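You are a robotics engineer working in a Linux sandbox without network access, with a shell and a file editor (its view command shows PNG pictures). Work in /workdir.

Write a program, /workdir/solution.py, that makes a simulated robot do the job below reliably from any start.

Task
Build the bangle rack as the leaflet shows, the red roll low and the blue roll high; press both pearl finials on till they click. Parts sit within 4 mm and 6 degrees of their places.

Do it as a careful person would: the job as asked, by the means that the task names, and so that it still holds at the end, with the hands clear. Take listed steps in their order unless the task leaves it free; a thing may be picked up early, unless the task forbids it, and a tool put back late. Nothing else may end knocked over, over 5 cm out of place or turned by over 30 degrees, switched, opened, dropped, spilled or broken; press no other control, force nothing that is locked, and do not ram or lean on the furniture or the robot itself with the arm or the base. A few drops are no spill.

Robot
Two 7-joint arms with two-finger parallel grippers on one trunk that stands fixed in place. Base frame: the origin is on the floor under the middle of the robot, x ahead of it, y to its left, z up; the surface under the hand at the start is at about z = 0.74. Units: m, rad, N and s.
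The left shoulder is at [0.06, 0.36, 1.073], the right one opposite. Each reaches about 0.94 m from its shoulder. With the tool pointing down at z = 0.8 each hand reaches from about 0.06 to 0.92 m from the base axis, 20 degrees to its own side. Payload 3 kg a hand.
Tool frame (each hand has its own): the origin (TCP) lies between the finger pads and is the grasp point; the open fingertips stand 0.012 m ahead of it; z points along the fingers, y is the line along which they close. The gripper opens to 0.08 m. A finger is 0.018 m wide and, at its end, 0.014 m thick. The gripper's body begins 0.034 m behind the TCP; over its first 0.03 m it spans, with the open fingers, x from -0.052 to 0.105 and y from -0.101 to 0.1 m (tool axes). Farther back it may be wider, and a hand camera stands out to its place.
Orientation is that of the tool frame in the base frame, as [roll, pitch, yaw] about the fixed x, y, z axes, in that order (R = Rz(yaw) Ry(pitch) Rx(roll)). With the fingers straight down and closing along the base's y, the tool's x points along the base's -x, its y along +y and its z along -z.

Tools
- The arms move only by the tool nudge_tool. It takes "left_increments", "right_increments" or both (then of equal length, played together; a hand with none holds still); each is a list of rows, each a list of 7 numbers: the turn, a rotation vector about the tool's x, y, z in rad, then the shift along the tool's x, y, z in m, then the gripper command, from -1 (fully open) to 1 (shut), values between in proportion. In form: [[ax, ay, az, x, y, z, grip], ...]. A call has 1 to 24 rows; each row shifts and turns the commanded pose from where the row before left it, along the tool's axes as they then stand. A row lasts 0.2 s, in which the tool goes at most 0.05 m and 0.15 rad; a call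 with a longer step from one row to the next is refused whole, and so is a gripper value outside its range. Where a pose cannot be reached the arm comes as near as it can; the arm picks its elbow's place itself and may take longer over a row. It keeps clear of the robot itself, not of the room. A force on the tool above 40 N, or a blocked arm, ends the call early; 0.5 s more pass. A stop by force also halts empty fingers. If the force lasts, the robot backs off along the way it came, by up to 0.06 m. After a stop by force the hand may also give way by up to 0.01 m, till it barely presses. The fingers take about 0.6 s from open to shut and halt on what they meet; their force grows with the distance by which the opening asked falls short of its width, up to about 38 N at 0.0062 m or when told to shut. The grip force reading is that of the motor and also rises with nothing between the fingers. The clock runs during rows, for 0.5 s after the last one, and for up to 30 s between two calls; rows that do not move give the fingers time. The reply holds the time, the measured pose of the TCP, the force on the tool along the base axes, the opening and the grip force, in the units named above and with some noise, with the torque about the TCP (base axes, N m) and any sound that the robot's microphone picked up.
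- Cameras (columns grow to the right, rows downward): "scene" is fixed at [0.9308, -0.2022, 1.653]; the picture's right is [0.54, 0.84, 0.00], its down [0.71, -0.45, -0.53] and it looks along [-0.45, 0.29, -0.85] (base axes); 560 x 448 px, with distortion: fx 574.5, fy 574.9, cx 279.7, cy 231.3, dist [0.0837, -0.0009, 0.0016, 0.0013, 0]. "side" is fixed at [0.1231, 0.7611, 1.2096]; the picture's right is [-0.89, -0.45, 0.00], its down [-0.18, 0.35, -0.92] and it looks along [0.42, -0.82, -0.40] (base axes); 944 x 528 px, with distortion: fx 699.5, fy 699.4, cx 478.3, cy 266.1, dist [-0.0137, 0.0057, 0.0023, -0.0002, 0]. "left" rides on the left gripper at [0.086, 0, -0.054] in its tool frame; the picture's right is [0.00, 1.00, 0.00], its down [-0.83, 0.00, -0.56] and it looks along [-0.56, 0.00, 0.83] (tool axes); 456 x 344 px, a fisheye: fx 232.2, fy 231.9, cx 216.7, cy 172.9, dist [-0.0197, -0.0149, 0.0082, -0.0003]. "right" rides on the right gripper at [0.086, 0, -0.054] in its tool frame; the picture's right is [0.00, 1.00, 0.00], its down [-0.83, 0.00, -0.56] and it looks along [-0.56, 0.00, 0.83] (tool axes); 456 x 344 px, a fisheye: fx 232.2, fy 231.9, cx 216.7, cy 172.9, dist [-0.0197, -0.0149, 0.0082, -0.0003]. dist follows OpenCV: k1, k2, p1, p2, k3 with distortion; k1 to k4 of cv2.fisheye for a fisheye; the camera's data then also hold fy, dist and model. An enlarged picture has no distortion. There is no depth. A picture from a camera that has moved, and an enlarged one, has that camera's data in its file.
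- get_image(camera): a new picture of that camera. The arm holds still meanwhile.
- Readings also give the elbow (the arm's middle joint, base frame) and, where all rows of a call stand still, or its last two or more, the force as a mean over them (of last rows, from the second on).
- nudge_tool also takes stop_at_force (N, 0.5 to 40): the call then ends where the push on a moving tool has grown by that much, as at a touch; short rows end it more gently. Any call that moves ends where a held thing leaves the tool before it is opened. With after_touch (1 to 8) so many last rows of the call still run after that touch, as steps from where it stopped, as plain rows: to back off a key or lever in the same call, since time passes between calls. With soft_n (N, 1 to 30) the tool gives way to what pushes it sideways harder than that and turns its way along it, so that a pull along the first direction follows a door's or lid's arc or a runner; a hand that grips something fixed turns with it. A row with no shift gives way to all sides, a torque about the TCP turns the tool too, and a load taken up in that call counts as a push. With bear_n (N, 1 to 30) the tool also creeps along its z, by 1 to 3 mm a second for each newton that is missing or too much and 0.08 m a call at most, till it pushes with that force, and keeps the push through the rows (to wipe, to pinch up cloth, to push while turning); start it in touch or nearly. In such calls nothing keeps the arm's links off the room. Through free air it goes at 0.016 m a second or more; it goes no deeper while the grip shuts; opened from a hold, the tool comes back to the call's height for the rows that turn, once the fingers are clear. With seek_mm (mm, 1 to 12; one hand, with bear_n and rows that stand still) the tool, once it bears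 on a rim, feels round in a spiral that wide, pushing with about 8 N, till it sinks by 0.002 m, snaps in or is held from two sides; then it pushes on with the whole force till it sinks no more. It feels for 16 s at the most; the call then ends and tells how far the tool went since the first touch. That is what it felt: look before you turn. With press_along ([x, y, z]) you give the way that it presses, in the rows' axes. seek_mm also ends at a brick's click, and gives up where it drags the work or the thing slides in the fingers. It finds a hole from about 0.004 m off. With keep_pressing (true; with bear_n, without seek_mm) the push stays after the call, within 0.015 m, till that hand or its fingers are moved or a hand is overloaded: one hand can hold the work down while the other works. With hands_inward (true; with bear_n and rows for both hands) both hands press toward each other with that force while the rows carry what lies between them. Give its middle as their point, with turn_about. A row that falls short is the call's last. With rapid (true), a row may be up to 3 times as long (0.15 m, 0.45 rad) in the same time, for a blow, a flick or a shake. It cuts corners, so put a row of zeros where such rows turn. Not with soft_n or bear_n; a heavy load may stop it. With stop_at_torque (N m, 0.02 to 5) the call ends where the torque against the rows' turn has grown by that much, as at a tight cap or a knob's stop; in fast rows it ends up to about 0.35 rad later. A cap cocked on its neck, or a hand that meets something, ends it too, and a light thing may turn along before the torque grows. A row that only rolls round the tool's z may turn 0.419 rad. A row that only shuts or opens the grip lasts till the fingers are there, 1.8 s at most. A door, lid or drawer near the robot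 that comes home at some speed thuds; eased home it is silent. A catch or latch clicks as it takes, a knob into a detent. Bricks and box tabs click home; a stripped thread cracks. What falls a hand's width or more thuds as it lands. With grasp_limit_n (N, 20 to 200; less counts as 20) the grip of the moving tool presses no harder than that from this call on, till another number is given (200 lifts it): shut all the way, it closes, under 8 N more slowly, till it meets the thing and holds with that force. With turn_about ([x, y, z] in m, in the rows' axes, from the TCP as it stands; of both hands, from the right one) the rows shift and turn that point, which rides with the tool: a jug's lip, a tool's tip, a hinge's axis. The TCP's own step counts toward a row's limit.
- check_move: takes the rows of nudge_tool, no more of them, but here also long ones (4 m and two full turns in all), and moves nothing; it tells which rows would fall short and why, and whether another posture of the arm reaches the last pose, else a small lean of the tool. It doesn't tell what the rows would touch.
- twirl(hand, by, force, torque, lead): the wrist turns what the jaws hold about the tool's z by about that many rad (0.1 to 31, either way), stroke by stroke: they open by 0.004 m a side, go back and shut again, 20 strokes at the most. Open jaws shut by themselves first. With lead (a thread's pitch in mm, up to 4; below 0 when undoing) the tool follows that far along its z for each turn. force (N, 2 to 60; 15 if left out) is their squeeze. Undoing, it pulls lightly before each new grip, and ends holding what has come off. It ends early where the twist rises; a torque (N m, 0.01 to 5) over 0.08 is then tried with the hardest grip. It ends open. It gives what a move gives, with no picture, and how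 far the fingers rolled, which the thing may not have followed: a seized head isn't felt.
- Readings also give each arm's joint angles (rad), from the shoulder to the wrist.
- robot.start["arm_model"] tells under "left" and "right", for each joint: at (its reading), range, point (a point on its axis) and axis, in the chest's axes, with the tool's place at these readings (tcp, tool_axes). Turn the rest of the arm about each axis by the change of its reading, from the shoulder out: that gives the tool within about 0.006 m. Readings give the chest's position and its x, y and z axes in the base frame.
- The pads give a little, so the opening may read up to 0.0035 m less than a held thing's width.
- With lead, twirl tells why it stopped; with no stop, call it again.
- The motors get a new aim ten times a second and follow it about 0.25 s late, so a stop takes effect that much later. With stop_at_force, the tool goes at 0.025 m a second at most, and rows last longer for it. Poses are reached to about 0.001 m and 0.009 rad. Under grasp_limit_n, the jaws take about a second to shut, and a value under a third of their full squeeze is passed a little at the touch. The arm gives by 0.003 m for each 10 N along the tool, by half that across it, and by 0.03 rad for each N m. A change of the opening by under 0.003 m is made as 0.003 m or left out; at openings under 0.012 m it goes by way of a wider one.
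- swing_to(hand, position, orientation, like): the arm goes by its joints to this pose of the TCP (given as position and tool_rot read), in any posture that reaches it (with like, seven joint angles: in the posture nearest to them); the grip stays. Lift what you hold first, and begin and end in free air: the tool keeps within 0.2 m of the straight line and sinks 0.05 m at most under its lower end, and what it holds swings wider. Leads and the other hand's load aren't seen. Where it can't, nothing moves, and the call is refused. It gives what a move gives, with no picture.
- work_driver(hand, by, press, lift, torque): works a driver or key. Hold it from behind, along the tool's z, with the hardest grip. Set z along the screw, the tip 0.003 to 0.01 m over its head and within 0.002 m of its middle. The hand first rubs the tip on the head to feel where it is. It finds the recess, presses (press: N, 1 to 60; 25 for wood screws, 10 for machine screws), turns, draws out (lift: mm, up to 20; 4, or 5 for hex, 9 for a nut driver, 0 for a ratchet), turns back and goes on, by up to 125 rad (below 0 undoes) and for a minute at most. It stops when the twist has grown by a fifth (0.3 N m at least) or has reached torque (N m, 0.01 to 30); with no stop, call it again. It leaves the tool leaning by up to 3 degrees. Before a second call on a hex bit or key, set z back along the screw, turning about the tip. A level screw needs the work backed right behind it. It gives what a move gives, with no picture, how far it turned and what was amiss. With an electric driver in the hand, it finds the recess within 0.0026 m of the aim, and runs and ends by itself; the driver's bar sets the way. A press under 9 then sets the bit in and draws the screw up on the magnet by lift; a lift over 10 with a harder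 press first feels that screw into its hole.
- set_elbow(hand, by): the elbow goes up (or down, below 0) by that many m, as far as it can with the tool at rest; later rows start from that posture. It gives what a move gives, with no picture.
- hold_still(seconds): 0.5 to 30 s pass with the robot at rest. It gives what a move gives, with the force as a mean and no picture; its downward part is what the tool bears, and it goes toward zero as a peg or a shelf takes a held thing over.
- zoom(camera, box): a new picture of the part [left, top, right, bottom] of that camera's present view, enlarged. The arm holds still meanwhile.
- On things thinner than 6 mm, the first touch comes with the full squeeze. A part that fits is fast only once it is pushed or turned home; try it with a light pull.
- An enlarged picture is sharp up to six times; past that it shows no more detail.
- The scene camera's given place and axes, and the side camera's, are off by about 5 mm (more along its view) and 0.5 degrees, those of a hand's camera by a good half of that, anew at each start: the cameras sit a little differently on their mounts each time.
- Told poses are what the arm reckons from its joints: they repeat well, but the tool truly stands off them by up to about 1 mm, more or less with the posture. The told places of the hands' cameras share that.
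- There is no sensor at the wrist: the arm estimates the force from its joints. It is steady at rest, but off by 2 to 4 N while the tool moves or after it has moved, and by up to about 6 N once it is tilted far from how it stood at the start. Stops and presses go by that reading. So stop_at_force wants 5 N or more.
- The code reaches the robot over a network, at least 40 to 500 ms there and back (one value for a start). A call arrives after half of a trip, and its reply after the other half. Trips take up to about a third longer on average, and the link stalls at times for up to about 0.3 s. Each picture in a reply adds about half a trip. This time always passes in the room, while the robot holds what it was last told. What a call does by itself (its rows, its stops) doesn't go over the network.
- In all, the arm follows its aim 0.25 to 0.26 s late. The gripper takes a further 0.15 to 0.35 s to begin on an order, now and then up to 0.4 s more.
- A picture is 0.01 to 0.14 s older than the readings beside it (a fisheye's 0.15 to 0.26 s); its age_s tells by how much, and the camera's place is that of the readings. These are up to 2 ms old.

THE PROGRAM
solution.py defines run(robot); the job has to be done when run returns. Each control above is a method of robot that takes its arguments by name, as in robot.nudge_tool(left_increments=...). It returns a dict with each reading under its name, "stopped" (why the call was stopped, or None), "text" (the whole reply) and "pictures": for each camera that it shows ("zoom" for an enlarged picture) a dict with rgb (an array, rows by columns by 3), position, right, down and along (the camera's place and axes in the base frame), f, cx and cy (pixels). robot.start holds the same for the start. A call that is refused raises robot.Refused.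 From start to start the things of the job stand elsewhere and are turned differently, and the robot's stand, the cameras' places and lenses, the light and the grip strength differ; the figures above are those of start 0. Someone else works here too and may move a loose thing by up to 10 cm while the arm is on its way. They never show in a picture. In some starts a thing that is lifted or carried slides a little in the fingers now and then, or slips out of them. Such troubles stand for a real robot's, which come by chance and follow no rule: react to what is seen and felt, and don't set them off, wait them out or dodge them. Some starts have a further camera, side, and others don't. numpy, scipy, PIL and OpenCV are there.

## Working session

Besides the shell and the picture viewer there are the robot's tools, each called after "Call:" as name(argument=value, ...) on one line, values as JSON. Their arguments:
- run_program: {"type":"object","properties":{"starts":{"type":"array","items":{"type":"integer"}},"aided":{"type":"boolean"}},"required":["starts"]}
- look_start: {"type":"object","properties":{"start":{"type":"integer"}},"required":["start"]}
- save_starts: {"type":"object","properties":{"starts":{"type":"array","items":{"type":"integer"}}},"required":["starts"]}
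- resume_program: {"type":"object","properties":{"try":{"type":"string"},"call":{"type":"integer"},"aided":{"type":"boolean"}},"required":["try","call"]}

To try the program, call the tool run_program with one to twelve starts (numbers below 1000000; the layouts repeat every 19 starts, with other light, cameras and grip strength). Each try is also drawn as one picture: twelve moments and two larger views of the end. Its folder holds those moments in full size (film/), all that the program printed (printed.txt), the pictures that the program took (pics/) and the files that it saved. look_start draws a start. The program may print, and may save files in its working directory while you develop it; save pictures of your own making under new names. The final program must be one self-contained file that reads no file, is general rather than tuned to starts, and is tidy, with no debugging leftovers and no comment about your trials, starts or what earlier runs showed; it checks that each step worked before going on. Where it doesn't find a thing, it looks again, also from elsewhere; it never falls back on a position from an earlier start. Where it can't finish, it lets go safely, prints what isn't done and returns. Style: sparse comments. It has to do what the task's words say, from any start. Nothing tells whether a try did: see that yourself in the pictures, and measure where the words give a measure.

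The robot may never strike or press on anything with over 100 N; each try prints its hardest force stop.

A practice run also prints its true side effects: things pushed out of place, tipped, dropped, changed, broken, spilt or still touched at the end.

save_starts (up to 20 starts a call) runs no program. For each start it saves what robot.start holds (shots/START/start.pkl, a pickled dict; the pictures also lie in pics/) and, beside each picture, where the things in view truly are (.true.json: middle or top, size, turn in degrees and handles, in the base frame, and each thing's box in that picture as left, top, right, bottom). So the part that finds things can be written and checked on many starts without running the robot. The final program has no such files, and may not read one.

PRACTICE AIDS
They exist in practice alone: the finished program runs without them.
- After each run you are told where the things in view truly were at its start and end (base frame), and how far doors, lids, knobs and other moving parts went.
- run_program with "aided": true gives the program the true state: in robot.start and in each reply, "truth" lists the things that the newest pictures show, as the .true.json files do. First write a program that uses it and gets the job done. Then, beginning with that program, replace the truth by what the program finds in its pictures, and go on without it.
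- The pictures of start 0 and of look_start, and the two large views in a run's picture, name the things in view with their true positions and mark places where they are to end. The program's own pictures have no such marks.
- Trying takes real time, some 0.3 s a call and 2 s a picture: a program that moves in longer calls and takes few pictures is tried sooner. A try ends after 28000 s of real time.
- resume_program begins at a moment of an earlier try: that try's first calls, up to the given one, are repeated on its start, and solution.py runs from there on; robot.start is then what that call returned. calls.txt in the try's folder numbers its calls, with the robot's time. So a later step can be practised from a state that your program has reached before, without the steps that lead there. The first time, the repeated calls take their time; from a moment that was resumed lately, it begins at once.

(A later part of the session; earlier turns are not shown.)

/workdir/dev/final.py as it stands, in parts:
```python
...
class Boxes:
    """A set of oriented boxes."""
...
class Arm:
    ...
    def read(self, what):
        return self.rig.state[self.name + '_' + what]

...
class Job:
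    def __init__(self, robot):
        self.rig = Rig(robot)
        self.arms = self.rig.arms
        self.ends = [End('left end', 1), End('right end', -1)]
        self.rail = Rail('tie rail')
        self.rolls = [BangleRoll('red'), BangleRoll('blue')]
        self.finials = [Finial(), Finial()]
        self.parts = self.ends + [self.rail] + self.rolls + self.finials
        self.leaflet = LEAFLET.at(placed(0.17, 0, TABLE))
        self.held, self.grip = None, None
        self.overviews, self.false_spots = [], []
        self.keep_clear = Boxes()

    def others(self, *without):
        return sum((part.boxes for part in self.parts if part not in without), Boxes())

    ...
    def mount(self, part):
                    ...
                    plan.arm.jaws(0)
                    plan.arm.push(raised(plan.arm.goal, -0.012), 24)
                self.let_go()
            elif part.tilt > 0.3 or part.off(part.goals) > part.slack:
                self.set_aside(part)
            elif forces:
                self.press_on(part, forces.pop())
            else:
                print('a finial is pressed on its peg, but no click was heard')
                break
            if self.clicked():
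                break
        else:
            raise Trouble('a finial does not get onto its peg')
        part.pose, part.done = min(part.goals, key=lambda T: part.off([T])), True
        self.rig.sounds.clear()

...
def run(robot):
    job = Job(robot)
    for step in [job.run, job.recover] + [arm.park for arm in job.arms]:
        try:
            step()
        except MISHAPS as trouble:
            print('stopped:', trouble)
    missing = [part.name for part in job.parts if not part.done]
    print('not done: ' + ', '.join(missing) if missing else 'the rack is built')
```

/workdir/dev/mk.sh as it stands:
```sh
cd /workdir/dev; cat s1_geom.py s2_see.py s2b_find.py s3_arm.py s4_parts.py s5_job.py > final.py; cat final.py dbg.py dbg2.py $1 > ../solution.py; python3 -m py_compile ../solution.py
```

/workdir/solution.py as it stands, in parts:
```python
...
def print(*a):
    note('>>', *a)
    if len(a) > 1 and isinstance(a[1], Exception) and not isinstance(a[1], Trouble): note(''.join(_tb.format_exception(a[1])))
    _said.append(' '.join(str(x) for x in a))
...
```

Call:
run_program(starts=[1100,1101,1102,1103,1104,1105], aided=true)

```text
start 1100: the program ran to its end; ended at 868 s after 551 calls; force stops 0; side effects: none; picture: runs/028_start1100/film.png
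truly, at the start (base frame, m): rack end middle [0.683, 0.19, 0.822], turned -90.0 degrees; rack end middle [0.673, -0.11, 0.822], turned 90.0 degrees; tie rail middle [0.528, 0.04, 0.766], turned -90.0 degrees; bangle roll middle [0.711, 0.314, 0.767], turned 155.0 degrees; bangle roll middle [0.638, -0.354, 0.755], turned 155.0 degrees; pearl finial middle [0.787, 0.128, 0.749], turned -157.0 degrees; pearl finial middle [0.76, 0.007, 0.76], turned 151.0 degrees; rack plinth middle [0.638, 0.04, 0.763], turned -90.0 degrees; grey work board middle [0.638, 0.04, 0.755], turned -90.0 degrees
truly, at the end (base frame, m): rack end middle [0.643, 0.115, 0.826], turned -90.0 degrees; rack end middle [0.643, -0.035, 0.826], turned -90.0 degrees; tie rail middle [0.638, 0.04, 0.855], turned -90.0 degrees; bangle roll middle [0.597, 0.04, 0.839], turned 90.0 degrees; bangle roll middle [0.68, 0.04, 0.879], turned 90.0 degrees; pearl finial middle [0.698, 0.115, 0.897], turned -158.0 degrees; pearl finial middle [0.698, -0.035, 0.897], turned 150.0 degrees
trouble: the right hand was stopped: stopped in row 4 (right hand): th | trouble: FORCED DROP finial f0.92 at [ 61. -75. 191.] | trouble: FORCED DROP finial f0.91 at [ 60.  94. 192.] | the rack is built

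start 1101: the program ran to its end; ended at 1110 s after 662 calls; force stops 0; side effects: none; picture: runs/028_start1101/film.png
truly, at the start (base frame, m): rack end middle [0.533, 0.19, 0.822], turned -90.0 degrees; rack end middle [0.523, -0.11, 0.822], turned 90.0 degrees; tie rail middle [0.378, 0.04, 0.766], turned -90.0 degrees; bangle roll middle [0.421, 0.317, 0.767], turned -5.0 degrees; bangle roll middle [0.382, -0.181, 0.767], turned 115.0 degrees; pearl finial middle [0.653, 0.193, 0.748], turned 116.0 degrees; pearl finial middle [0.424, 0.226, 0.76], turned 80.0 degrees; bangle rack leaflet middle [0.759, -0.032, 0.873], turned -89.0 degrees; rack plinth middle [0.488, 0.04, 0.763], turned -90.0 degrees; grey work board middle [0.488, 0.04, 0.755], turned -90.0 degrees; thin bangle middle [0.608, 0.72, 0.757], turned -90.0 degrees; bangle rest middle [0.608, 0.72, 0.748], turned -90.0 degrees; thin bangle middle [0.706, 0.72, 0.757], turned -90.0 degrees
truly, at the end (base frame, m): rack end middle [0.493, 0.115, 0.827], turned -90.0 degrees; rack end middle [0.493, -0.035, 0.826], turned -90.0 degrees; tie rail middle [0.488, 0.04, 0.855], turned -90.0 degrees; bangle roll middle [0.446, 0.04, 0.839], turned -90.0 degrees; bangle roll middle [0.53, 0.04, 0.879], turned 90.0 degrees; pearl finial middle [0.548, -0.034, 0.897], turned 160.0 degrees; pearl finial middle [0.548, 0.115, 0.897], turned 62.0 degrees
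trouble: FORCED DROP finial f0.97 at [ 60.  75. 172.] | trouble: the finial is not seen where it lay | trouble: FORCED DROP finial f0.91 at [  59. -131.  192.] | the rack is built

start 1102: the program ran to its end; ended at 899 s after 614 calls; force stops 0; side effects: none; picture: runs/028_start1102/film.png
truly, at the start (base frame, m): rack end middle [0.583, 0.19, 0.822], turned -90.0 degrees; rack end middle [0.573, -0.11, 0.822], turned 90.0 degrees; tie rail middle [0.428, 0.04, 0.766], turned -90.0 degrees; bangle roll middle [0.508, 0.275, 0.771], turned -15.0 degrees; bangle roll middle [0.541, -0.255, 0.765], turned -95.0 degrees; pearl finial middle [0.387, 0.033, 0.748], turned 174.0 degrees; pearl finial middle [0.403, -0.006, 0.76], turned -99.0 degrees; rack plinth middle [0.538, 0.04, 0.763], turned -90.0 degrees; grey work board middle [0.538, 0.04, 0.755], turned -90.0 degrees; bangle rack leaflet middle [0.843, 0.131, 0.873], turned -89.0 degrees
truly, at the end (base frame, m): rack end middle [0.543, 0.115, 0.827], turned -90.0 degrees; rack end middle [0.543, -0.035, 0.826], turned -90.0 degrees; tie rail middle [0.538, 0.04, 0.855], turned -90.0 degrees; bangle roll middle [0.496, 0.04, 0.839], turned -90.0 degrees; bangle roll middle [0.58, 0.04, 0.879], turned -90.0 degrees; pearl finial middle [0.598, -0.034, 0.897], turned 144.0 degrees; pearl finial middle [0.598, 0.115, 0.897], turned -112.0 degrees
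trouble: the tie rail cannot be put down as it is held | trouble: FORCED DROP finial f0.93 at [ 60.  93. 193.] | trouble: the finial is not seen where it lay | trouble: FORCED DROP finial f0.99 at [ 57. -73. 172.] | the rack is built

start 1103: the program ran to its end; ended at 882 s after 578 calls; force stops 0; side effects: none; picture: runs/028_start1103/film.png
truly, at the start (base frame, m): rack end middle [0.583, 0.19, 0.822], turned -90.0 degrees; rack end middle [0.573, -0.11, 0.822], turned 90.0 degrees; tie rail middle [0.428, 0.04, 0.766], turned -90.0 degrees; bangle roll middle [0.523, 0.307, 0.767], turned 7.0 degrees; bangle roll middle [0.528, -0.17, 0.767], turned -13.0 degrees; pearl finial middle [0.664, 0.236, 0.76], turned -129.0 degrees; pearl finial middle [0.36, 0.125, 0.749], turned 56.0 degrees; bangle rack leaflet middle [0.804, 0.103, 0.873], turned -88.0 degrees; rack plinth middle [0.538, 0.04, 0.763], turned -90.0 degrees; grey work board middle [0.538, 0.04, 0.755], turned -90.0 degrees
truly, at the end (base frame, m): rack end middle [0.543, 0.115, 0.826], turned -90.0 degrees; rack end middle [0.543, -0.035, 0.826], turned -90.0 degrees; tie rail middle [0.539, 0.04, 0.855], turned -90.0 degrees; bangle roll middle [0.497, 0.04, 0.839], turned -90.0 degrees; bangle roll middle [0.58, 0.04, 0.879], turned -90.0 degrees; pearl finial middle [0.598, 0.115, 0.897], turned -147.0 degrees; pearl finial middle [0.598, -0.035, 0.897], turned -157.0 degrees
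trouble: the finial is not seen where it lay | trouble: FORCED DROP finial f0.92 at [ 62.  75. 196.] | trouble: the left hand was stopped: stopped in row 21 (left hand): the | trouble: FORCED DROP finial f0.96 at [ 59. -95. 192.] | the rack is built

start 1104: the program ran to its end; ended at 1056 s after 726 calls; force stops 0; side effects: none; picture: runs/028_start1104/film.png
truly, at the start (base frame, m): rack end middle [0.533, 0.14, 0.822], turned -90.0 degrees; rack end middle [0.523, -0.16, 0.822], turned 90.0 degrees; tie rail middle [0.378, -0.01, 0.766], turned -90.0 degrees; bangle roll middle [0.553, 0.396, 0.755], turned -16.0 degrees; bangle roll middle [0.377, -0.235, 0.767], turned 56.0 degrees; pearl finial middle [0.323, 0.052, 0.748], turned -142.0 degrees; pearl finial middle [0.513, -0.304, 0.748], turned 60.0 degrees; rack plinth middle [0.488, -0.01, 0.763], turned -90.0 degrees; grey work board middle [0.488, -0.01, 0.755], turned -90.0 degrees; bangle rack leaflet middle [0.801, -0.043, 0.873], turned -97.0 degrees
truly, at the end (base frame, m): rack end middle [0.493, 0.065, 0.826], turned -90.0 degrees; rack end middle [0.493, -0.085, 0.826], turned -90.0 degrees; tie rail middle [0.488, -0.01, 0.855], turned -90.0 degrees; bangle roll middle [0.447, -0.01, 0.839], turned -90.0 degrees; bangle roll middle [0.53, -0.009, 0.879], turned 90.0 degrees; pearl finial middle [0.548, 0.065, 0.897], turned 45.0 degrees; pearl finial middle [0.548, -0.085, 0.897], turned 121.0 degrees
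trouble: the blue roll is not seen where it lay | trouble: FORCED DROP finial f0.93 at [ 60. -75. 192.] | trouble: FORCED DROP finial f0.96 at [ 61.  75. 191.] | the rack is built

start 1105: the program ran to its end; ended at 710 s after 481 calls; force stops 0; side effects: none; picture: runs/028_start1105/film.png
truly, at the start (base frame, m): rack end middle [0.583, 0.09, 0.822], turned -90.0 degrees; rack end middle [0.573, -0.21, 0.822], turned 90.0 degrees; tie rail middle [0.428, -0.06, 0.766], turned -90.0 degrees; bangle roll middle [0.443, 0.2, 0.767], turned -123.0 degrees; bangle roll middle [0.558, -0.295, 0.77], turned 0.0 degrees; pearl finial middle [0.421, 0.07, 0.76], turned -61.0 degrees; pearl finial middle [0.542, -0.338, 0.76], turned -60.0 degrees; rack plinth middle [0.538, -0.06, 0.763], turned -90.0 degrees; grey work board middle [0.538, -0.06, 0.755], turned -90.0 degrees; bangle rack leaflet middle [0.796, -0.072, 0.873], turned -89.0 degrees
truly, at the end (base frame, m): rack end middle [0.543, 0.015, 0.826], turned -90.0 degrees; rack end middle [0.543, -0.135, 0.827], turned -90.0 degrees; tie rail middle [0.537, -0.06, 0.855], turned -90.0 degrees; bangle roll middle [0.495, -0.06, 0.839], turned -90.0 degrees; bangle roll middle [0.58, -0.059, 0.879], turned 90.0 degrees; pearl finial middle [0.598, 0.015, 0.897], turned -147.0 degrees; pearl finial middle [0.598, -0.134, 0.897], turned -63.0 degrees
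trouble: the finial is not seen where it lay | trouble: FORCED DROP finial f0.93 at [-118.   92.  238.] | trouble: FORCED DROP finial f0.97 at [ 60. -75. 191.] | the rack is built
```

```bash
cd /workdir; for s in 1100 1103; do grep -B5 -A6 "stopped" runs/028_start$s/notes.txt | grep -v TOUCH | cut -c1-250 | grep -B5 -A6 ">> trouble: the .* hand"; echo; done; grep -B10 -A22 "cannot be put" runs/028_start1102/notes.txt | cut -c1-200; grep -c "heard: snap" runs/028_*/notes.txt
```

```text
#367 take blue roll right c0.71 hand [   0.3 -394.     2.6    2.7    0.     0. ] w0.050 to [42.  0.] t0
#373 t595 confirm blue roll L77 sh 0.96 est [   0.4 -394.5    2.5] err [ 0.4 -0.5 -0.5] yaw 155.0 tilt 130
#375 t599 touch False tool [   0.4 -394.1    1.7] F [-1.2  0.   0.2]
#379 t603 check_hold blue roll L78 sh 0.52 est [  -0.2 -393.7   32. ] err [-0.2  0.3 -1. ] yaw 155.0 tilt 129 tool [   0.4 -393.8   31.2] F [-0.4  0.7 -0.6] w 0.0273 grip [-0.6  0.2 -0.9]
   #380 nudge_tool ['stopped in row 4 (right hand): the held thing left the tool; the commanded pose is now the measured one']
>> trouble: the right hand was stopped: stopped in row 4 (right hand): the held thing left the tool; the commanded pose is now the measured one
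#382 t608 recover 
#389 t617 spot True blue roll L80 sh 0.67 est [   0.9 -394.1   -1.9] err [ 0.9 -0.1 -4.9] yaw 155.0 tilt 124 cpu1.7
#397 t631 study True blue roll L82 sh 0.96 est [   0.1 -394.3    3. ] err [ 0.1 -0.3 -0. ] yaw 155.0 tilt 124 off 480.7
#397 take blue roll right c0.71 hand [   0.1 -394.3    2.     2.7    0.     0. ] w0.050 to [42.  0.] t0
#403 t644 confirm blue roll L83 sh 0.94 est [   0.2 -394.7    2.3] err [ 0.2 -0.7 -0.7] yaw 155.0 tilt 124
#405 t649 touch False tool [  -0.4 -394.8    1.1] F [ 0.2  0.5 -1. ]

#386 take finial left c4.51 hand [-176.8   84.7    5.6   -3.7    0.    -0.2] w0.034 to [-95. 225.] t21
#392 t579 confirm finial L82 sh 0.10 est [-177.5   85.4   -2.7] err [0.5 0.4 0.3] yaw 56.0 tilt 77
#394 t583 touch False tool [-175.7   83.9    5.2] F [ 0.1 -1.3  0.1]
#398 t590 check_hold finial L83 sh 0.33 est [-179.3   86.5   27.8] err [-0.3  0.5  0.8] yaw 58.0 tilt 81 tool [-175.7   84.3   35.4] F [-0.8 -1.1 -2.4] w 0.0165 grip [-2.5 -0.   8.3]
   #399 nudge_tool ['heard: thud', 'stopped in row 21 (left hand): the held thing left the tool; the commanded pose is now the measured one']
>> trouble: the left hand was stopped: stopped in row 21 (left hand): the held thing left the tool; the commanded pose is now the measured one
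#401 t598 recover 
      hole n2 tilt 73 dark 0.872 h 9.1 miss 0.2
      hole n3 tilt 73 dark 0.572 h 9.0 miss 0.2
      hole n4 tilt 73 dark 0.905 h 9.0 miss 0.3
#422 t626 study_finial True finial L88 sh 0.31 est [-101.7   66.4    9. ] err [0.3 1.4 0. ] yaw -143.0 tilt 77 hole 78.0
#422 t626 spot True finial L88 sh 0.31 est [-101.7   66.4    9. ] err [0.3 1.4 0. ] yaw -143.0 tilt 77

#171 t246 touch True tool [ 26.9 -75.  107.6] F [-0.1  3.8  0.9]
#173 t247 check_hold right end L39 sh 0.55 est [  5.3 -74.5  75. ] err [ 0.3  0.5 -0. ] yaw -90.0 tilt 0 tool [ 27.  -75.  107.6] F [-0.4  3.6  0.3] w 0.0078 grip [47.1  0.  95.6]
#186 t264 study True right end L41 sh 1.00 est [  4.8 -74.8  75.1] err [-0.2  0.2  1.1] yaw -90.0 tilt 0 off 0.7
#186 t264 build right end done True
#186 t264 clear_ahead  cpu3.6
#196 t283 study True tie rail L43 sh 0.78 est [-110.    -0.3   14.8] err [-0.  -0.3  0.8] yaw -90.0 tilt 0 off 141.1
#196 take tie rail right c0.65 hand [-110.   -12.3   16.8    1.6   -0.    -0. ] w0.020 to [0. 0.] t0
#202 t292 confirm tie rail L44 sh 0.99 est [-110.4   -0.1   14.3] err [-0.4 -0.1  0.3] yaw -90.0 tilt 0
#204 t296 touch False tool [-110.1  -12.4   16.2] F [1.6 2.  2.9]
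#208 t299 check_hold tie rail L45 sh 0.62 est [-110.6   -0.4   48.6] err [ 0.4 -0.4  4.6] yaw -90.0 tilt 1 tool [-110.7  -12.5   46. ] F [ 1.1  3.5 -0.6] w 0.0036 grip [-11.9  -0.   11.4]
>> trouble: the tie rail cannot be put down as it is held
#211 t301 check_hold tie rail L46 sh 0.50 est [-110.7   -0.8   68.6] err [ 0.3 -0.8  4.6] yaw -90.0 tilt 1 tool [-110.8  -12.8   65.9] F [ 0.4  3.  -1.6] w 0.0036 grip [-11.9  -0.   11.3]
#212 t304 bring [ 39.7 -12.  123. ] [ 275.  275. 1553.]
#214 t306 check_hold tie rail L47 sh 0.26 est [ 44.5 -12.1 161.8] err [ 1.5 -0.1  3.8] yaw -90.0 tilt 20 tool [ 43.6 -24.  159.1] F [-0.5  2.9  1.2] w 0.0036 grip [-11.9   0.   11.3]
#216 t310 touch True tool [ 44.7 -23.2 137.5] F [-0.1  3.4  0.6]
#219 t313 recover 
#226 t324 study True tie rail L49 sh 0.79 est [ 45.3 -11.1 135.8] err [ 0.3 -0.1  0.8] yaw -90.0 tilt 30 off 62.7 cpu1.7
#226 take tie rail right c0.62 hand [ 46.3 -23.  137.6   1.6   0.5   0. ] w0.020 to [0. 0.] t0
#230 t329 confirm tie rail L50 sh 0.84 est [ 45.2 -12.5 135.9] err [ 0.2 -1.5  0.9] yaw -90.0 tilt 30
#232 t334 touch False tool [ 45.8 -23.6 138.3] F [1.8 5.4 0.2]
#236 t337 check_hold tie rail L51 sh 0.17 est [ 46.8 -13.  168.7] err [ 2.8 -2.   3.7] yaw -90.0 tilt 30 tool [ 46.4 -23.5 168.1] F [-0.2  3.6 -1.5] w 0.0036 grip [-10.4   0.   13.2]
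#237 t339 bring [ 0.  0. 89.] [   0.    0. 1571.]
#239 t340 check_hold tie rail L52 sh 0.93 est [ -0.1  -0.3 150.4] err [-0.1 -2.3  3.4] yaw -90.0 tilt 0 tool [  0.1 -10.7 150.5] F [-0.4  3.4 -1.3] w 0.0036 grip [-10.2   0.2  14.2]
#240 t340 seen_goal L53 sh 0.84 shift [-0.8  0.1  0.3]
#244 t347 touch True tool [ -0.3  -9.2 107.2] F [1.  1.9 2.4]
#246 t348 check_hold tie rail L54 sh 0.89 est [ -0.6   1.2 104.8] err [-0.6 -1.8  0.8] yaw -90.0 tilt 0 tool [ -0.2  -9.4 107.6] F [0.9 2.2 2.8] w 0.0036 grip [-10.4   0.4  16.8]
#256 t363 study True tie rail L56 sh 0.86 est [ -0.1   0.3 103.3] err [-0.1 -0.7  0.3] yaw -90.0 tilt 0 off 0.6
#256 t363 build tie rail done True cpu2.8
#256 t363 clear_ahead  cpu3.1
#266 t384 study True red roll L58 sh 0.98 est [-30.7 234.6  19.3] err [1.3 0.6 0.3] yaw -13.0 tilt 13 off 326.5
#266 take red roll left c1.36 hand [-30.9 234.6  22.3  -0.2   0.   -0.1] w0.050 to [-42.   0.] t20
#272 t392 confirm red roll L59 sh 0.98 est [-30.9 234.7  18.4] err [ 1.1  0.7 -0.6] yaw -13.0 tilt 13
#274 t396 touch False tool [-31.1 234.7  21.2] F [-0.1 -0.8  0.5]
runs/028_start1100/notes.txt:2
runs/028_start1101/notes.txt:2
runs/028_start1102/notes.txt:2
runs/028_start1103/notes.txt:2
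runs/028_start1104/notes.txt:2
runs/028_start1105/notes.txt:2
```

```bash
cd /workdir/dev; sed -n 520,990p final.py
```

```text
def fit_group(views, things, about, sigma, reach, blockers, start=None):
    """One small motion about a frame that brings (shape, pose) things onto the pictures."""
    terms = [(v, shape, lambda x, C=inv(v.camera) @ about, B=inv(about) @ T: C @ pose6(x) @ B, blockers)
             for v in views for shape, T in things]
    fit = Fit(terms, sigma, reaches_from(reach), start)
    fit.motion = about @ pose6(fit.x) @ inv(about)
    return fit


def fit_part(views, shape, guess, sigma, reach, blockers, pivot=(0, 0, 0), start=None):
    """The pose of one part near a guess; sigma is in the part's axes, turns are about the pivot."""
    fit = fit_group(views, [(shape, guess)], guess @ pose(pivot), sigma, reach, blockers, start)
    fit.pose = fit.motion @ guess
    return fit


def tints(rgb):
    log = np.log(rgb + 8)
    return np.stack([log[..., 0] - log[..., 2], log[..., 0] - log[..., 1]], -1).astype(np.float32)


def match_board(view, xs, ys, yaws):
    """Best (score, pose) of the board by its colours, among middles on the grid xs, ys."""
    step = xs[1] - xs[0]
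    n = int(0.2 / step)
    pad = np.arange(-n, n + 1) * step
    wide = [np.concatenate([v[0] + pad[:n], v, v[-1] + pad[n + 1:]]) for v in (xs, ys)]
    plan, there = view.plan(wide[0], wide[1], 0.6 * PLINTH_TOP)
    image = np.clip(tints(plan), -0.5, 1.3)
    image[~there] = np.median(image[there], 0) if there.any() else 0
    best = (-1.0, np.eye(4))
    for yaw in yaws:
        u = pad[:, None] * np.cos(yaw) + pad[None] * np.sin(yaw)
        v = -pad[:, None] * np.sin(yaw) + pad[None] * np.cos(yaw)
        model = np.zeros(u.shape + (2,), np.float32)
        model[np.abs(u) > 0.14] = 0.5, 0.18
        model[(np.abs(u) < 0.07) & (np.abs(v) < 0.1)] = 0.8, 0.5
        model[(np.abs(u + 0.11) < 0.004) & (np.abs(v) < 0.095)] = 0.2, 0.6
        mask = ((np.abs(u) < 0.155) & (np.abs(v) < 0.128)).astype(np.float32)
        score = np.nan_to_num(cv2.matchTemplate(image, model, cv2.TM_CCOEFF_NORMED, mask=mask), posinf=0, neginf=0)
        i, j = np.unravel_index(score.argmax(), score.shape)
        if score[i, j] > best[0]:
            best = (score[i, j], placed(xs[i], ys[j], 0, yaw))
    return best


# ---------------------------------------------------------------- finding things

def surface_at(p):
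    x, y = np.abs(np.asarray(p)[..., 0]), np.abs(np.asarray(p)[..., 1])
    return np.where((x < 0.07) & (y < 0.1), PLINTH_TOP, np.where((x < 0.14) & (y < 0.28), 0.0, TABLE))[()]


def landing(eye, through, height):
    """Where a ray first passes that high over the plinth, an end's holder, the board or the table."""
    for z in (PLINTH_TOP, HOLDER_TOP, 0.0, TABLE):
        p = eye + (through - eye) * (z + height - eye[2]) / (through[2] - eye[2])
        if surface_at(p) >= z or z == HOLDER_TOP and abs(p[0] - 0.04) < 0.03 and abs(abs(p[1]) - 0.15) < 0.015:
            return p


def pale_spots(view, blockers):
    """Places that may be finials, as (strength, point), the likeliest first."""
    xs, ys = np.arange(-0.31, 0.36, 0.002), np.arange(-0.62, 0.62, 0.002)
    plan, there = view.plan(xs, ys, 2 * MM)
    light = np.log(plan[..., 2] + 0.3 * plan[..., 1] + 15)
    soft = cv2.GaussianBlur(light, (0, 0), 1.0)
    round_about = [np.roll(soft, (round(7 * np.cos(a)), round(7 * np.sin(a))), (0, 1)) for a in np.arange(12) * PI / 6]
    round_about = np.sort(round_about, 0)
    strength = (cv2.GaussianBlur(light, (0, 0), 1.8) - (round_about[8] + round_about[10]) / 2) * there
    i, j = np.nonzero((strength == cv2.dilate(strength, np.ones((11, 11)))) & (strength > 0.03))
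    points = np.reshape([landing(view.place, np.array([x, y, 2 * MM]), 8 * MM) for x, y in zip(xs[i], ys[j])], (-1, 3))
    free = view.clear(points, blockers) & (view.scale(points) > 330) & (blockers.distance(points) > 5 * MM)
    return sorted(zip(strength[i, j][free], points[free]), key=lambda spot: -spot[0])


def likely_spots(views, blockers):
    """The pale spots of all views, ranked by how well the views that see them agree."""
    spots = [pale_spots(view, blockers) for view in views]
    ranked = []
    for _, p in [spot for found in spots for spot in found[:8]]:
        strengths = [max([s for s, q in found if norm(q - p) < 0.016], default=0) for view, found in zip(views, spots)
                     if view.clear(p[None], blockers)[0] and view.scale(p) > 330]
        ranked.append((sum(strengths) / (len(strengths) + 0.7), p))
    best = []
    for strength, p in sorted(ranked, key=lambda r: -r[0]):
        if strength > 0.055 and all(norm(p - q) > 0.02 for q in best):
            best.append(p)
    return best


def find_ball(view, near, reach, blockers):
    """The middle of a finial within reach of a point, or None."""
    ray = unit(near - view.place)
    u = unit(np.cross(ray, [0.61, 0.79, 0.03]))
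    v = np.cross(ray, u)
    step = 0.4 * MM
    grid = np.arange(-reach - 11 * MM, reach + 11 * MM, step)
    q = view.project(near + grid[:, None, None] * u + grid[None, :, None] * v)
    patch = cv2.GaussianBlur(np.log(view.sample(q) + 15), (0, 0), 1.0)
    slope = (np.gradient(patch, axis=0) + 1j * np.gradient(patch, axis=1)) * view.inside(q)[..., None]
    size = np.sqrt((np.abs(slope) ** 2).mean(2)) + 0.008
    k = np.arange(-27, 28) * step
    at = k[:, None] + 1j * k[None]
    ring = np.exp(-0.5 * ((np.abs(at) - PEARL_R) / (0.4 * MM)) ** 2)
    score = fftconvolve((slope ** 2).mean(2) / size ** 2, ring * np.exp(-2j * np.angle(at)), 'valid').real / ring.sum()
    sharp = score - cv2.GaussianBlur(score, (0, 0), 4.0)
    peaks = np.argwhere(sharp == cv2.dilate(sharp, np.ones((5, 5))))
    best = (1.0, None)
    for i, j in sorted(peaks, key=lambda peak: -sharp[tuple(peak)])[:4]:
        guess = frame([u, v, ray], near + grid[i + 27] * u + grid[j + 27] * v)
        fit = fit_part([view], PEARL, guess, [0.002, 0.002, 0.008, 1e-6, 1e-6, 1e-6], 0.8 * MM, blockers)
        in_range = abs(norm(fit.pose[:3, 3] - view.place) / norm(near - view.place) - 1) < 0.1
        if fit.share > 0.6 and fit.count > 15 and in_range and fit.share + score[i, j] > best[0]:
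            best = fit.share + score[i, j], fit.pose[:3, 3]
    return best[1]


def meeting(sightings):
    """The point nearest to the rays of (view, middle) sightings, and how far they pass from it."""
    A, b = np.zeros((3, 3)), np.zeros(3)
    for view, middle in sightings:
        ray = unit(middle - view.place)
        weight = (np.eye(3) - 0.995 * np.outer(ray, ray)) / norm(middle - view.place) ** 2
        A, b = A + weight, b + weight @ middle
    p = np.linalg.solve(A, b)
    return p, max(norm(np.cross(p - middle, unit(middle - view.place))) for view, middle in sightings)


def find_hole(sightings, blockers):
    """The way a finial's hole faces and how plainly it shows, as a dark spot or as a cut in the outline."""
    n = np.arange(4000) + 0.5
    z, a = 1 - n / 2000, n * PI * (3 - np.sqrt(5))
    ways = np.stack([np.sqrt(1 - z * z) * np.cos(a), np.sqrt(1 - z * z) * np.sin(a), z], 1)
    a, t = (np.arange(12) * PI / 6)[:, None], np.linspace(-4, 4, 9)[:, None]
    score = np.zeros(len(ways))
    for view, middle in sightings:
        eye, light = unit(view.place - middle), np.log(view.soft + 10)
        facing = (ways @ eye)[:, None, None]
        across = unit(np.cross(ways, eye))[:, None]
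        out, ring = np.cross(eye, across), np.cos(a) * across + np.sin(a) * np.cross(ways[:, None], across)

        def at(offset):
            return view.sample(view.project(middle + offset * MM), light)

        inner, mid, outer = [at(ways[:, None] * depth + ring * radius).mean(2)
                             for depth, radius in ((6.3, 1), (6.3, 2.2), (7, 4.8))]
        dark = np.sort(outer, 1)[:, :6].mean(1) - (inner.mean(1) + 2 * mid.mean(1)) / 3
        flat = 7 * np.sqrt(1 - facing ** 2) + np.abs(facing) * np.sqrt(5.4 ** 2 - t ** 2)
        cut, whole = [norm(at(across * t + out * (r + 0.4)) - at(across * t + out * (r - 0.4)), axis=2).mean(1)
                      for r in (flat, np.sqrt(81 - t ** 2))]
        face_on, side_on = [view.inside(view.project(X)) & ~blockers.hide(X, view.place, -2 * MM)
                            for X in (middle + ways * PEARL_FLAT, middle + out[:, 0] * PEARL_R)]
        score += face_on * np.clip(facing.ravel() * 5 - 1, 0, 1) * np.clip(dark / 0.25, -0.3, 2)
        score += side_on * np.clip(4 - 10 * np.abs(facing.ravel()), 0, 1) * np.clip(
            (cut - whole) / (np.median(whole) + 0.05), -1, 1)
    return ways[score.argmax()], score.max()


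def find_leaflet(views, blockers):
    """The pose of the leaflet's lower edge, where pale paper begins on the wooden table."""
    xs, ys = np.arange(0.1, 0.4, 0.002), np.arange(-0.5, 0.5, 0.01)
    X = np.stack(np.broadcast_arrays(xs[:, None], ys[None], TABLE), -1)
    total, count = 0, 0
    for view in views:
        tint = np.clip(tints(view.plan(xs, ys, TABLE)[0])[..., 0], -0.1, 0.7)
        seen = view.clear(X.reshape(-1, 3), blockers).reshape(tint.shape)
        step = cv2.blur(np.roll(tint, 3, 0) - np.roll(tint, -3, 0), (1, 3))
        seen &= np.roll(seen, 4, 0) & np.roll(seen, -4, 0)
        total, count = total + np.clip(step, -0.1, 0.25) * seen, count + seen
    step = total / (count + 0.3)
    best = (-1.0, None)
    for yaw in np.radians(np.arange(-30, 30.1, 1.0)):
        shift = np.round(-np.tan(yaw) * ys / 0.002).astype(int)
        sheared = np.take_along_axis(step, np.clip(np.arange(len(xs))[:, None] + shift, 0, len(xs) - 1), 0)
        score = uniform_filter1d(sheared, int(round(42 * np.cos(yaw))), 1, mode='constant')
        i, j = np.unravel_index(score.argmax(), score.shape)
        if score[i, j] > best[0]:
            best = score[i, j], placed(xs[i] - np.tan(yaw) * ys[j], ys[j], TABLE, yaw)
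    return best


def coloured(rgb, colour):
    r, g, b = np.moveaxis(rgb + 4, -1, 0)
    if colour == 'red':
        return (r > 2.8 * g) & (r > 2.5 * b) & (r > 35)
    if colour == 'blue':
        return (b > 1.9 * r) & (b > 1.25 * g) & (b > 30)
    if colour == 'pink':
        return (r > 1.2 * g) & (r < 2.9 * g) & (b > 1.07 * g) & (r > b) & (r > 50)
    return (b < 0.82 * g) & (np.log(r / g) < 0.03 + 0.7 * np.log(g / b)) & (g > 40)


def flattened(view, colour):
    """The view with the roll's ribs and shading painted over."""
    flat = copy.copy(view)
    mask = cv2.morphologyEx(coloured(view.soft, colour).astype(np.uint8), cv2.MORPH_CLOSE, np.ones((3, 3)))
    paint = (220, 0, 0) if colour == 'red' else (0, 30, 220)
    flat.soft = cv2.GaussianBlur(np.where(mask[..., None] > 0, np.float32(paint), view.rgb), (0, 0), 0.8)
    return flat


class Evidence:
    """A view laid out on the board's plane.

    image: 1 where it shows the colour, -1 where not and 0 where that tells nothing; lines: the edges' directions.
    """
    step = 0.002
    xs, ys = np.arange(-0.6, 0.6, step), np.arange(-0.9, 0.9, step)

    def __init__(self, view, colour, blockers, alike):
        self.eye = view.place
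        plan, there = view.plan(self.xs, self.ys, 0.0)
        shows, hidden = coloured(plan, colour), self.shadow(blockers + view.hands) | ~there
        idle = np.where(shows, self.shadow(alike) | ~there, hidden)
        if colour == 'wood':
            idle |= shows & ~self.shadow(BOARD.boxes, -2)
        self.image = cv2.GaussianBlur(np.where(idle, 0, 2 * shows - 1).astype(np.float32), (0, 0), 1.2)
        light = cv2.GaussianBlur(np.log(plan + 15), (0, 0), 0.6)
        slope = np.gradient(light, axis=1) + 1j * np.gradient(light, axis=0)
        lines = -(slope ** 2).mean(2) / ((np.abs(slope) ** 2).mean(2) + 0.025 ** 2) * ~hidden
        self.lines = cv2.GaussianBlur(np.dstack([lines.real, lines.imag]).astype(np.float32), (0, 0), 1.0)

    def cells(self, X):
        x, y, z = self.eye.tolist()
        stretch = z / self.step / np.maximum(z - X[..., 2], 0.01)
        return np.stack([(X[..., 1] - y) * stretch + float(y - self.ys[0]) / self.step,
                         (X[..., 0] - x) * stretch + float(x - self.xs[0]) / self.step], -1).astype(np.float32)

    def shadow(self, boxes, grow=1):
        mask = np.zeros((len(self.xs), len(self.ys)), np.uint8)
        for corners in boxes.corners():
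            if corners[:, 2].min() < self.eye[2] - 0.01:
                cv2.fillConvexPoly(mask, cv2.convexHull(np.round(self.cells(corners)).astype(np.int32)), 1)
        return (cv2.dilate if grow > 0 else cv2.erode)(mask, np.ones((3, 3)), iterations=abs(grow)) > 0

    def at(self, X):
        return cv2.remap(self.image, self.cells(X), None, cv2.INTER_LINEAR)

    def along(self, X, tangents):
        """How well edges run along the tangents there."""
        cells = self.cells(X)
        u, v = np.moveaxis(self.cells(X + MM * tangents) - cells, -1, 0)
        lines = cv2.remap(self.lines, cells, None, cv2.INTER_LINEAR)
        return (lines[..., 0] * (u * u - v * v) + lines[..., 1] * 2 * u * v) / (u * u + v * v + 0.05)

    def random_points(self, count, random):
        """Points on rays that show the colour, mostly low ones."""
        i, j = np.nonzero(self.image > 0.5)
        if len(i) < 30:
            return np.zeros((0, 3))
        k = random.integers(len(i), size=count)
        on_plane = np.stack([self.xs[i[k]], self.ys[j[k]], 0 * k], 1)
        return on_plane + (self.eye - on_plane) * (TABLE + 0.17 * random.random((count, 1)) ** 2) / self.eye[2]


def hunt(shape, twins, edges, evidence):
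    """The poses in which the shape best covers the patches of its colour and their edges, however it lies."""
    random = np.random.default_rng(0)
    middle = shape.skin[0].mean(0)
    points, normals = np.float32([shape.skin[0] - middle, shape.skin[1]])
    rim, tangents, sides = np.float32(shape.rim(150)) - np.float32([middle, np.zeros(3), np.zeros(3)])[:, None]

    def scores(R, p, count, weight):
        turn, p = np.float32(R.transpose(0, 2, 1)), np.float32(p[:, None])
        X, N = points[:count] @ turn + p, normals[:count] @ turn
        over = X[..., 2] - surface_at(X)
        total = -len(evidence) * (np.clip(-over / 0.005 - 0.3, 0, 2).mean(1) + np.clip(over.min(1) - 0.02, 0, 0.04))
        for seen in evidence:
            to_eye = seen.eye - p[:, 0]
            nearness = 0.09 / (to_eye ** 2).sum(1)
            facing = np.float32(unit(to_eye)[..., None])
            total += nearness * (seen.at(X) * np.maximum(N @ facing, 0)[..., 0]).mean(1)
            if weight:
                shown = (sides @ turn @ facing)[..., 0] > -0.2
                total += np.sqrt(nearness) * weight * (seen.along(rim @ turn + p, tangents @ turn) * shown).mean(1)
        return total

    def climb(R, p, spreads, *detail):
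        for spread in spreads:
            steps = random.normal(size=(len(p), 24, 6)) * spread * (random.random((len(p), 24, 6)) < 0.5)
            steps[:, 0] = 0
            turns = Rotation.from_rotvec(0.3 * steps[..., 3:].reshape(-1, 3)).as_matrix()
            R, p = R[:, None] @ turns.reshape(-1, 24, 3, 3), p[:, None] + 0.015 * steps[..., :3]
            score = scores(R.reshape(-1, 3, 3), p.reshape(-1, 3), *detail).reshape(-1, 24)
            i = np.argsort(-score.max(1))[:max(10, int(0.9 * len(p)))]
            R, p, score = R[i, score.argmax(1)[i]], p[i, score.argmax(1)[i]], score.max(1)[i]
        return R, p, score

    seeds = np.concatenate([seen.random_points(30000 // len(evidence), random) for seen in evidence])
    seeds = seeds[(np.abs(seeds[:, :2]) < (0.38, 0.62)).all(1)]
    if not len(seeds):
        return []
    seeds = seeds[np.argsort(-sum(seen.at(seeds[None])[0] for seen in evidence))[:15000]]
    angles = random.uniform(-PI, PI, (len(seeds), 3))
    angles[0::3, 0], angles[0::3, 1], angles[1::3, 0] = np.sign(angles[0::3, 0]) * PI / 2, 0, 0
    R = Rotation.from_euler('xyz', angles).as_matrix()
    p = seeds - 0.8 * np.einsum('nij,nj->ni', R, points[random.integers(len(points), size=len(seeds))])
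    best = np.argsort(-scores(R, p, 100, 0))[:700]
    R, p, _ = climb(R[best], p[best], 0.87 ** np.arange(5), 100, 0)
    R, p, _ = climb(R, p, 0.55 * 0.93 ** np.arange(16), 150, edges)
    R, p = (R[:12, None] @ np.array(twins)[:, :3, :3]).reshape(-1, 3, 3), np.repeat(p[:12], len(twins), 0)
    R, p, score = climb(R, p, 0.55 * 0.91 ** np.arange(28), 300, edges)
    good = score > max(0.03, 0.7 * score[0])
    return [frame(axes.T, place - axes @ middle) for axes, place in zip(R[good], p[good])]


# ---------------------------------------------------------------- arms

class Chain:
    """An arm's joints, for choosing postures."""

    def __init__(self, model, chest):
        self.rest = np.array(model['at'])
        self.low, self.high = np.array(model['range']).T + [[0.12], [-0.12]]
        self.points = apply(chest, model['point'])
        self.axes = unit(np.array(model['axis']) @ chest[:3, :3].T)
        self.tool = chest @ frame(model['tool_axes'], model['tcp'])

    def forward(self, q):
        turns = Rotation.from_rotvec(self.axes * (q - self.rest)[:, None]).as_matrix()
        T, step, points, axes = np.eye(4), np.eye(4), [], []
        for R, p, a in zip(turns, self.points, self.axes):
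            points.append(T[:3, :3] @ p + T[:3, 3])
            axes.append(T[:3, :3] @ a)
            step[:3, :3], step[:3, 3] = R, p - R @ p
            T = T @ step
        return T @ self.tool, np.array(points), np.array(axes)

    def spine(self, q):
        """Points along the arm, from its foot to the fingers."""
        tool, joints, _ = self.forward(q)
        corners = [joints[1] - (0, 0, 0.3), *joints[[1, 3, 5, 6]], tool[:3, 3]]
        return np.concatenate([np.linspace(a, b, 6) for a, b in zip(corners, corners[1:])])

    def solve(self, T, swivels=(0.0, 0.35, -0.35)):
        """Joint angles with the elbow up, or None."""
        out = T[:3, 3] - 0.15 * T[:3, 2] - self.points[0]
        if norm(out) > 0.85:
            return None
        free, middle = [0, 1, 3, 4, 5, 6], (self.low[6] + self.high[6]) / 2
        for swivel in swivels:
            q = np.array([np.arctan2(out[1], out[0]) * self.axes[0, 2], 0.2, swivel, 2.0, 0, 0.9, 0])
            now, _, axes = self.forward(q)
            q[6] = turn_of(T[:3, :3] @ now[:3, :3].T) @ axes[6]
            for _ in range(30):
                now, points, axes = self.forward(q)
                miss = np.concatenate([T[:3, 3] - now[:3, 3], 0.3 * turn_of(T[:3, :3] @ now[:3, :3].T)])
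                if norm(miss) < 0.5 * MM:
                    break
                J = np.concatenate([np.cross(axes, now[:3, 3] - points), 0.3 * axes], 1)[free].T
                step = J.T @ np.linalg.solve(J @ J.T + 2e-4 * np.eye(6), miss)
                q[free] += step / max(1, np.abs(step).max() / 0.5)
                q[6] = wrap(q[6] - middle) + middle
            in_range = (q > self.low).all() and (q < self.high).all() and q[3] > 0.65 and abs(q[4]) < 1.6
            if in_range and norm(miss) < 0.5 * MM:
                return q
        return None


class Rig:
    """The link to the robot, with its newest readings."""

    def __init__(self, robot):
        self.robot = robot
        self.state = dict(robot.start)
        self.scene = Eye('scene', robot.start['pictures']['scene'])
        self.arms = [Arm(self, 'left', 1), Arm(self, 'right', -1)]
        self.settled = False
        self.sounds = []

    def call(self, control, **arguments):
        try:
            reply = getattr(self.robot, control)(**arguments)
        except self.robot.Refused as refusal:
            raise Trouble('%s was refused: %s' % (control, refusal))
        if 'left_position' in reply:
            self.state.update(reply)
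        self.sounds += [line for line in reply['text'].splitlines() if line.startswith('heard')]
        return reply

    def settle(self, seconds=0.5):
        self.call('hold_still', seconds=seconds)
        self.settled = True
        for arm in self.arms:
            arm.correct_aim()

    def picture(self, eye, box=None):
        if not self.settled:
            self.settle()
        if box is None:
            picture = self.call('get_image', camera=eye.name)['pictures'][eye.name]
        else:
            picture = self.call('zoom', camera=eye.name, box=[int(v) for v in box])['pictures']['zoom']
        hands, told = Boxes(), None
        for arm in self.arms:
            if arm.eye is eye:
                told = arm.told @ arm.camera_in_tool
            hands += gripper(arm.width, camera=arm.eye is not eye).at(arm.tool)
        return View(eye, picture, hands, told)

    def close_up(self, eye, camera, points, least):
        """An enlarged picture that holds the points; camera is the eye's present pose."""
        q = lens(eye.first, apply(inv(camera), np.reshape(points, (-1, 3))))
        size = np.array(eye.first['rgb'].shape[1::-1])
        middle = np.clip((q.min(0) + q.max(0)) / 2, least / 2, size - least / 2)
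        half = np.maximum((q.max(0) - q.min(0)) / 2 + 3, least / 2)
        return self.picture(eye, [*np.maximum(middle - half, 0), *np.minimum(middle + half, size)])


class Arm:
    def __init__(self, rig, name, side):
        self.rig, self.name, self.side = rig, name, side
        self.eye = Eye(name, rig.state['pictures'][name])
        self.aim, self.doubt, self.in_air = None, None, False
        self.lose_aim()
        self.camera_in_tool = inv(self.told) @ told_pose(self.eye.first)
        self.chain = Chain(rig.state['arm_model'][name], frame(rig.state['chest axes'], rig.state['chest position']))
        self.rest = hand_pose((0.42, 0.38 * side, BOARD_HEIGHT + 0.33))
        self.spine_at_rest = self.chain.spine(self.chain.solve(self.rest))
        self.squeeze = -1.0
        self.parked = False

    def read(self, what):
        return self.rig.state[self.name + '_' + what]

    @property
    def told(self):
        T = np.eye(4)
        T[:3, :3], T[:3, 3] = Rotation.from_euler('xyz', self.read('tool_rot')).as_matrix(), self.read('position')
        return T

    @property
    def tool(self):
        return inv(self.eye.board) @ self.told

    @property
    def goal(self):
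        return inv(self.eye.board) @ self.aim

    @property
    def width(self):
        return self.read('width')

    @property
    def force(self):
        return np.array(self.read('contact_force'))

    def sight(self):
        """How an error of the whole commanded path shows at the tool."""
        H = np.eye(6)
        H[:3, 3:] = np.cross(np.eye(3), self.aim[:3, 3]).T
        return H

    def lose_aim(self):
        self.aim = self.told
        back = inv(self.sight())
        self.doubt = back @ np.diag([1.5 * MM] * 3 + [0.006] * 3) ** 2 @ back.T
        self.in_air = False

    def correct_aim(self):
        """The robot does not tell its commanded pose, so it is filtered from the readings at rest."""
        if not self.in_air or self.astray():
            return
        self.in_air = False
        H = self.sight()
        off = np.concatenate([self.told[:3, 3] - self.aim[:3, 3], turn_of(self.told @ inv(self.aim))])
        gain = self.doubt @ H.T @ inv(H @ self.doubt @ H.T + np.diag([0.5 * MM] * 3 + [0.004] * 3) ** 2)
        self.aim = pose6(gain @ off) @ self.aim
```

```bash
cd /workdir/dev; python3 - <<'E'
s=open('s5_job.py').read()
a="""        self.keep_clear = Boxes()

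    def others"""
assert s.count(a)==1
s=s.replace(a,"""        self.keep_clear = Boxes()
        self.doubts = []

    def others""")
a="""                print('a finial is pressed on its peg, but no click was heard')
"""
assert s.count(a)==1
s=s.replace(a,"""                self.doubts.append('a finial is pressed on its peg, but no click was heard')
""")
a="""    missing = [part.name for part in job.parts if not part.done]
"""
assert s.count(a)==1
s=s.replace(a,"""    missing = [part.name for part in job.parts if not part.done] + job.doubts
""")
open('s5_job.py','w').write(s)
E
sh mk.sh; cp final.py ../solution.py; cd ..; python3 -m py_compile solution.py; python3 -m pyflakes solution.py 2>&1 | head; grep -n "open(\|pickle\|truth\|import os\|imwrite\|\.save\|print(" solution.py; grep -n "#" solution.py | grep -v "# -----"; awk 'length>120' solution.py | wc -l; tail -14 solution.py; md5sum solution.py
```

```text
python3.13: No module named pyflakes
2250:                print('trouble:', trouble)
2280:            print('stopped:', trouble)
2282:    print('not done: ' + ', '.join(missing) if missing else 'the rack is built')
1446:    pinch = 14 * MM  # jaws told to shut would shoot a slipping ball away
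1707:    # moving
1750:    # looking
1923:    # handling
0
        self.complete()
        self.attempt(self.inspect, 2)
        self.complete()


def run(robot):
    job = Job(robot)
    for step in [job.run, job.recover] + [arm.park for arm in job.arms]:
        try:
            step()
        except MISHAPS as trouble:
            print('stopped:', trouble)
    missing = [part.name for part in job.parts if not part.done] + job.doubts
    print('not done: ' + ', '.join(missing) if missing else 'the rack is built')
3f3df6ab0d5c8d01730223248b536cb6  solution.py
```

```bash
cd /workdir; python3 - <<'E'
import ast,re,collections
src=open('solution.py').read()
t=ast.parse(src)
words=collections.Counter(re.findall(r'[A-Za-z_][A-Za-z_0-9]*',src))
names=set()
for n in ast.walk(t):
    if isinstance(n,(ast.FunctionDef,ast.ClassDef)): names.add(n.name)
    elif isinstance(n,ast.Name) and isinstance(n.ctx,ast.Store): names.add(n.id)
    elif isinstance(n,ast.Attribute) and isinstance(n.ctx,ast.Store): names.add(n.attr)
    elif isinstance(n,ast.arg): names.add(n.arg)
    elif isinstance(n,ast.alias): names.add((n.asname or n.name).split('.')[0])
print([n for n in names if words[n]<2])
# per function unused locals
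for f in ast.walk(t):
    if isinstance(f,ast.FunctionDef):
        st={n.id for n in ast.walk(f) if isinstance(n,ast.Name) and isinstance(n.ctx,ast.Store)}
        ld={n.id for n in ast.walk(f) if isinstance(n,ast.Name) and isinstance(n.ctx,ast.Load)}
        aug={n.target.id for n in ast.walk(f) if isinstance(n,ast.AugAssign) and isinstance(n.target,ast.Name)}
        u=st-ld-{'_'}
        if u: print(f.name,u)
E
```

```text
['__add__']
```

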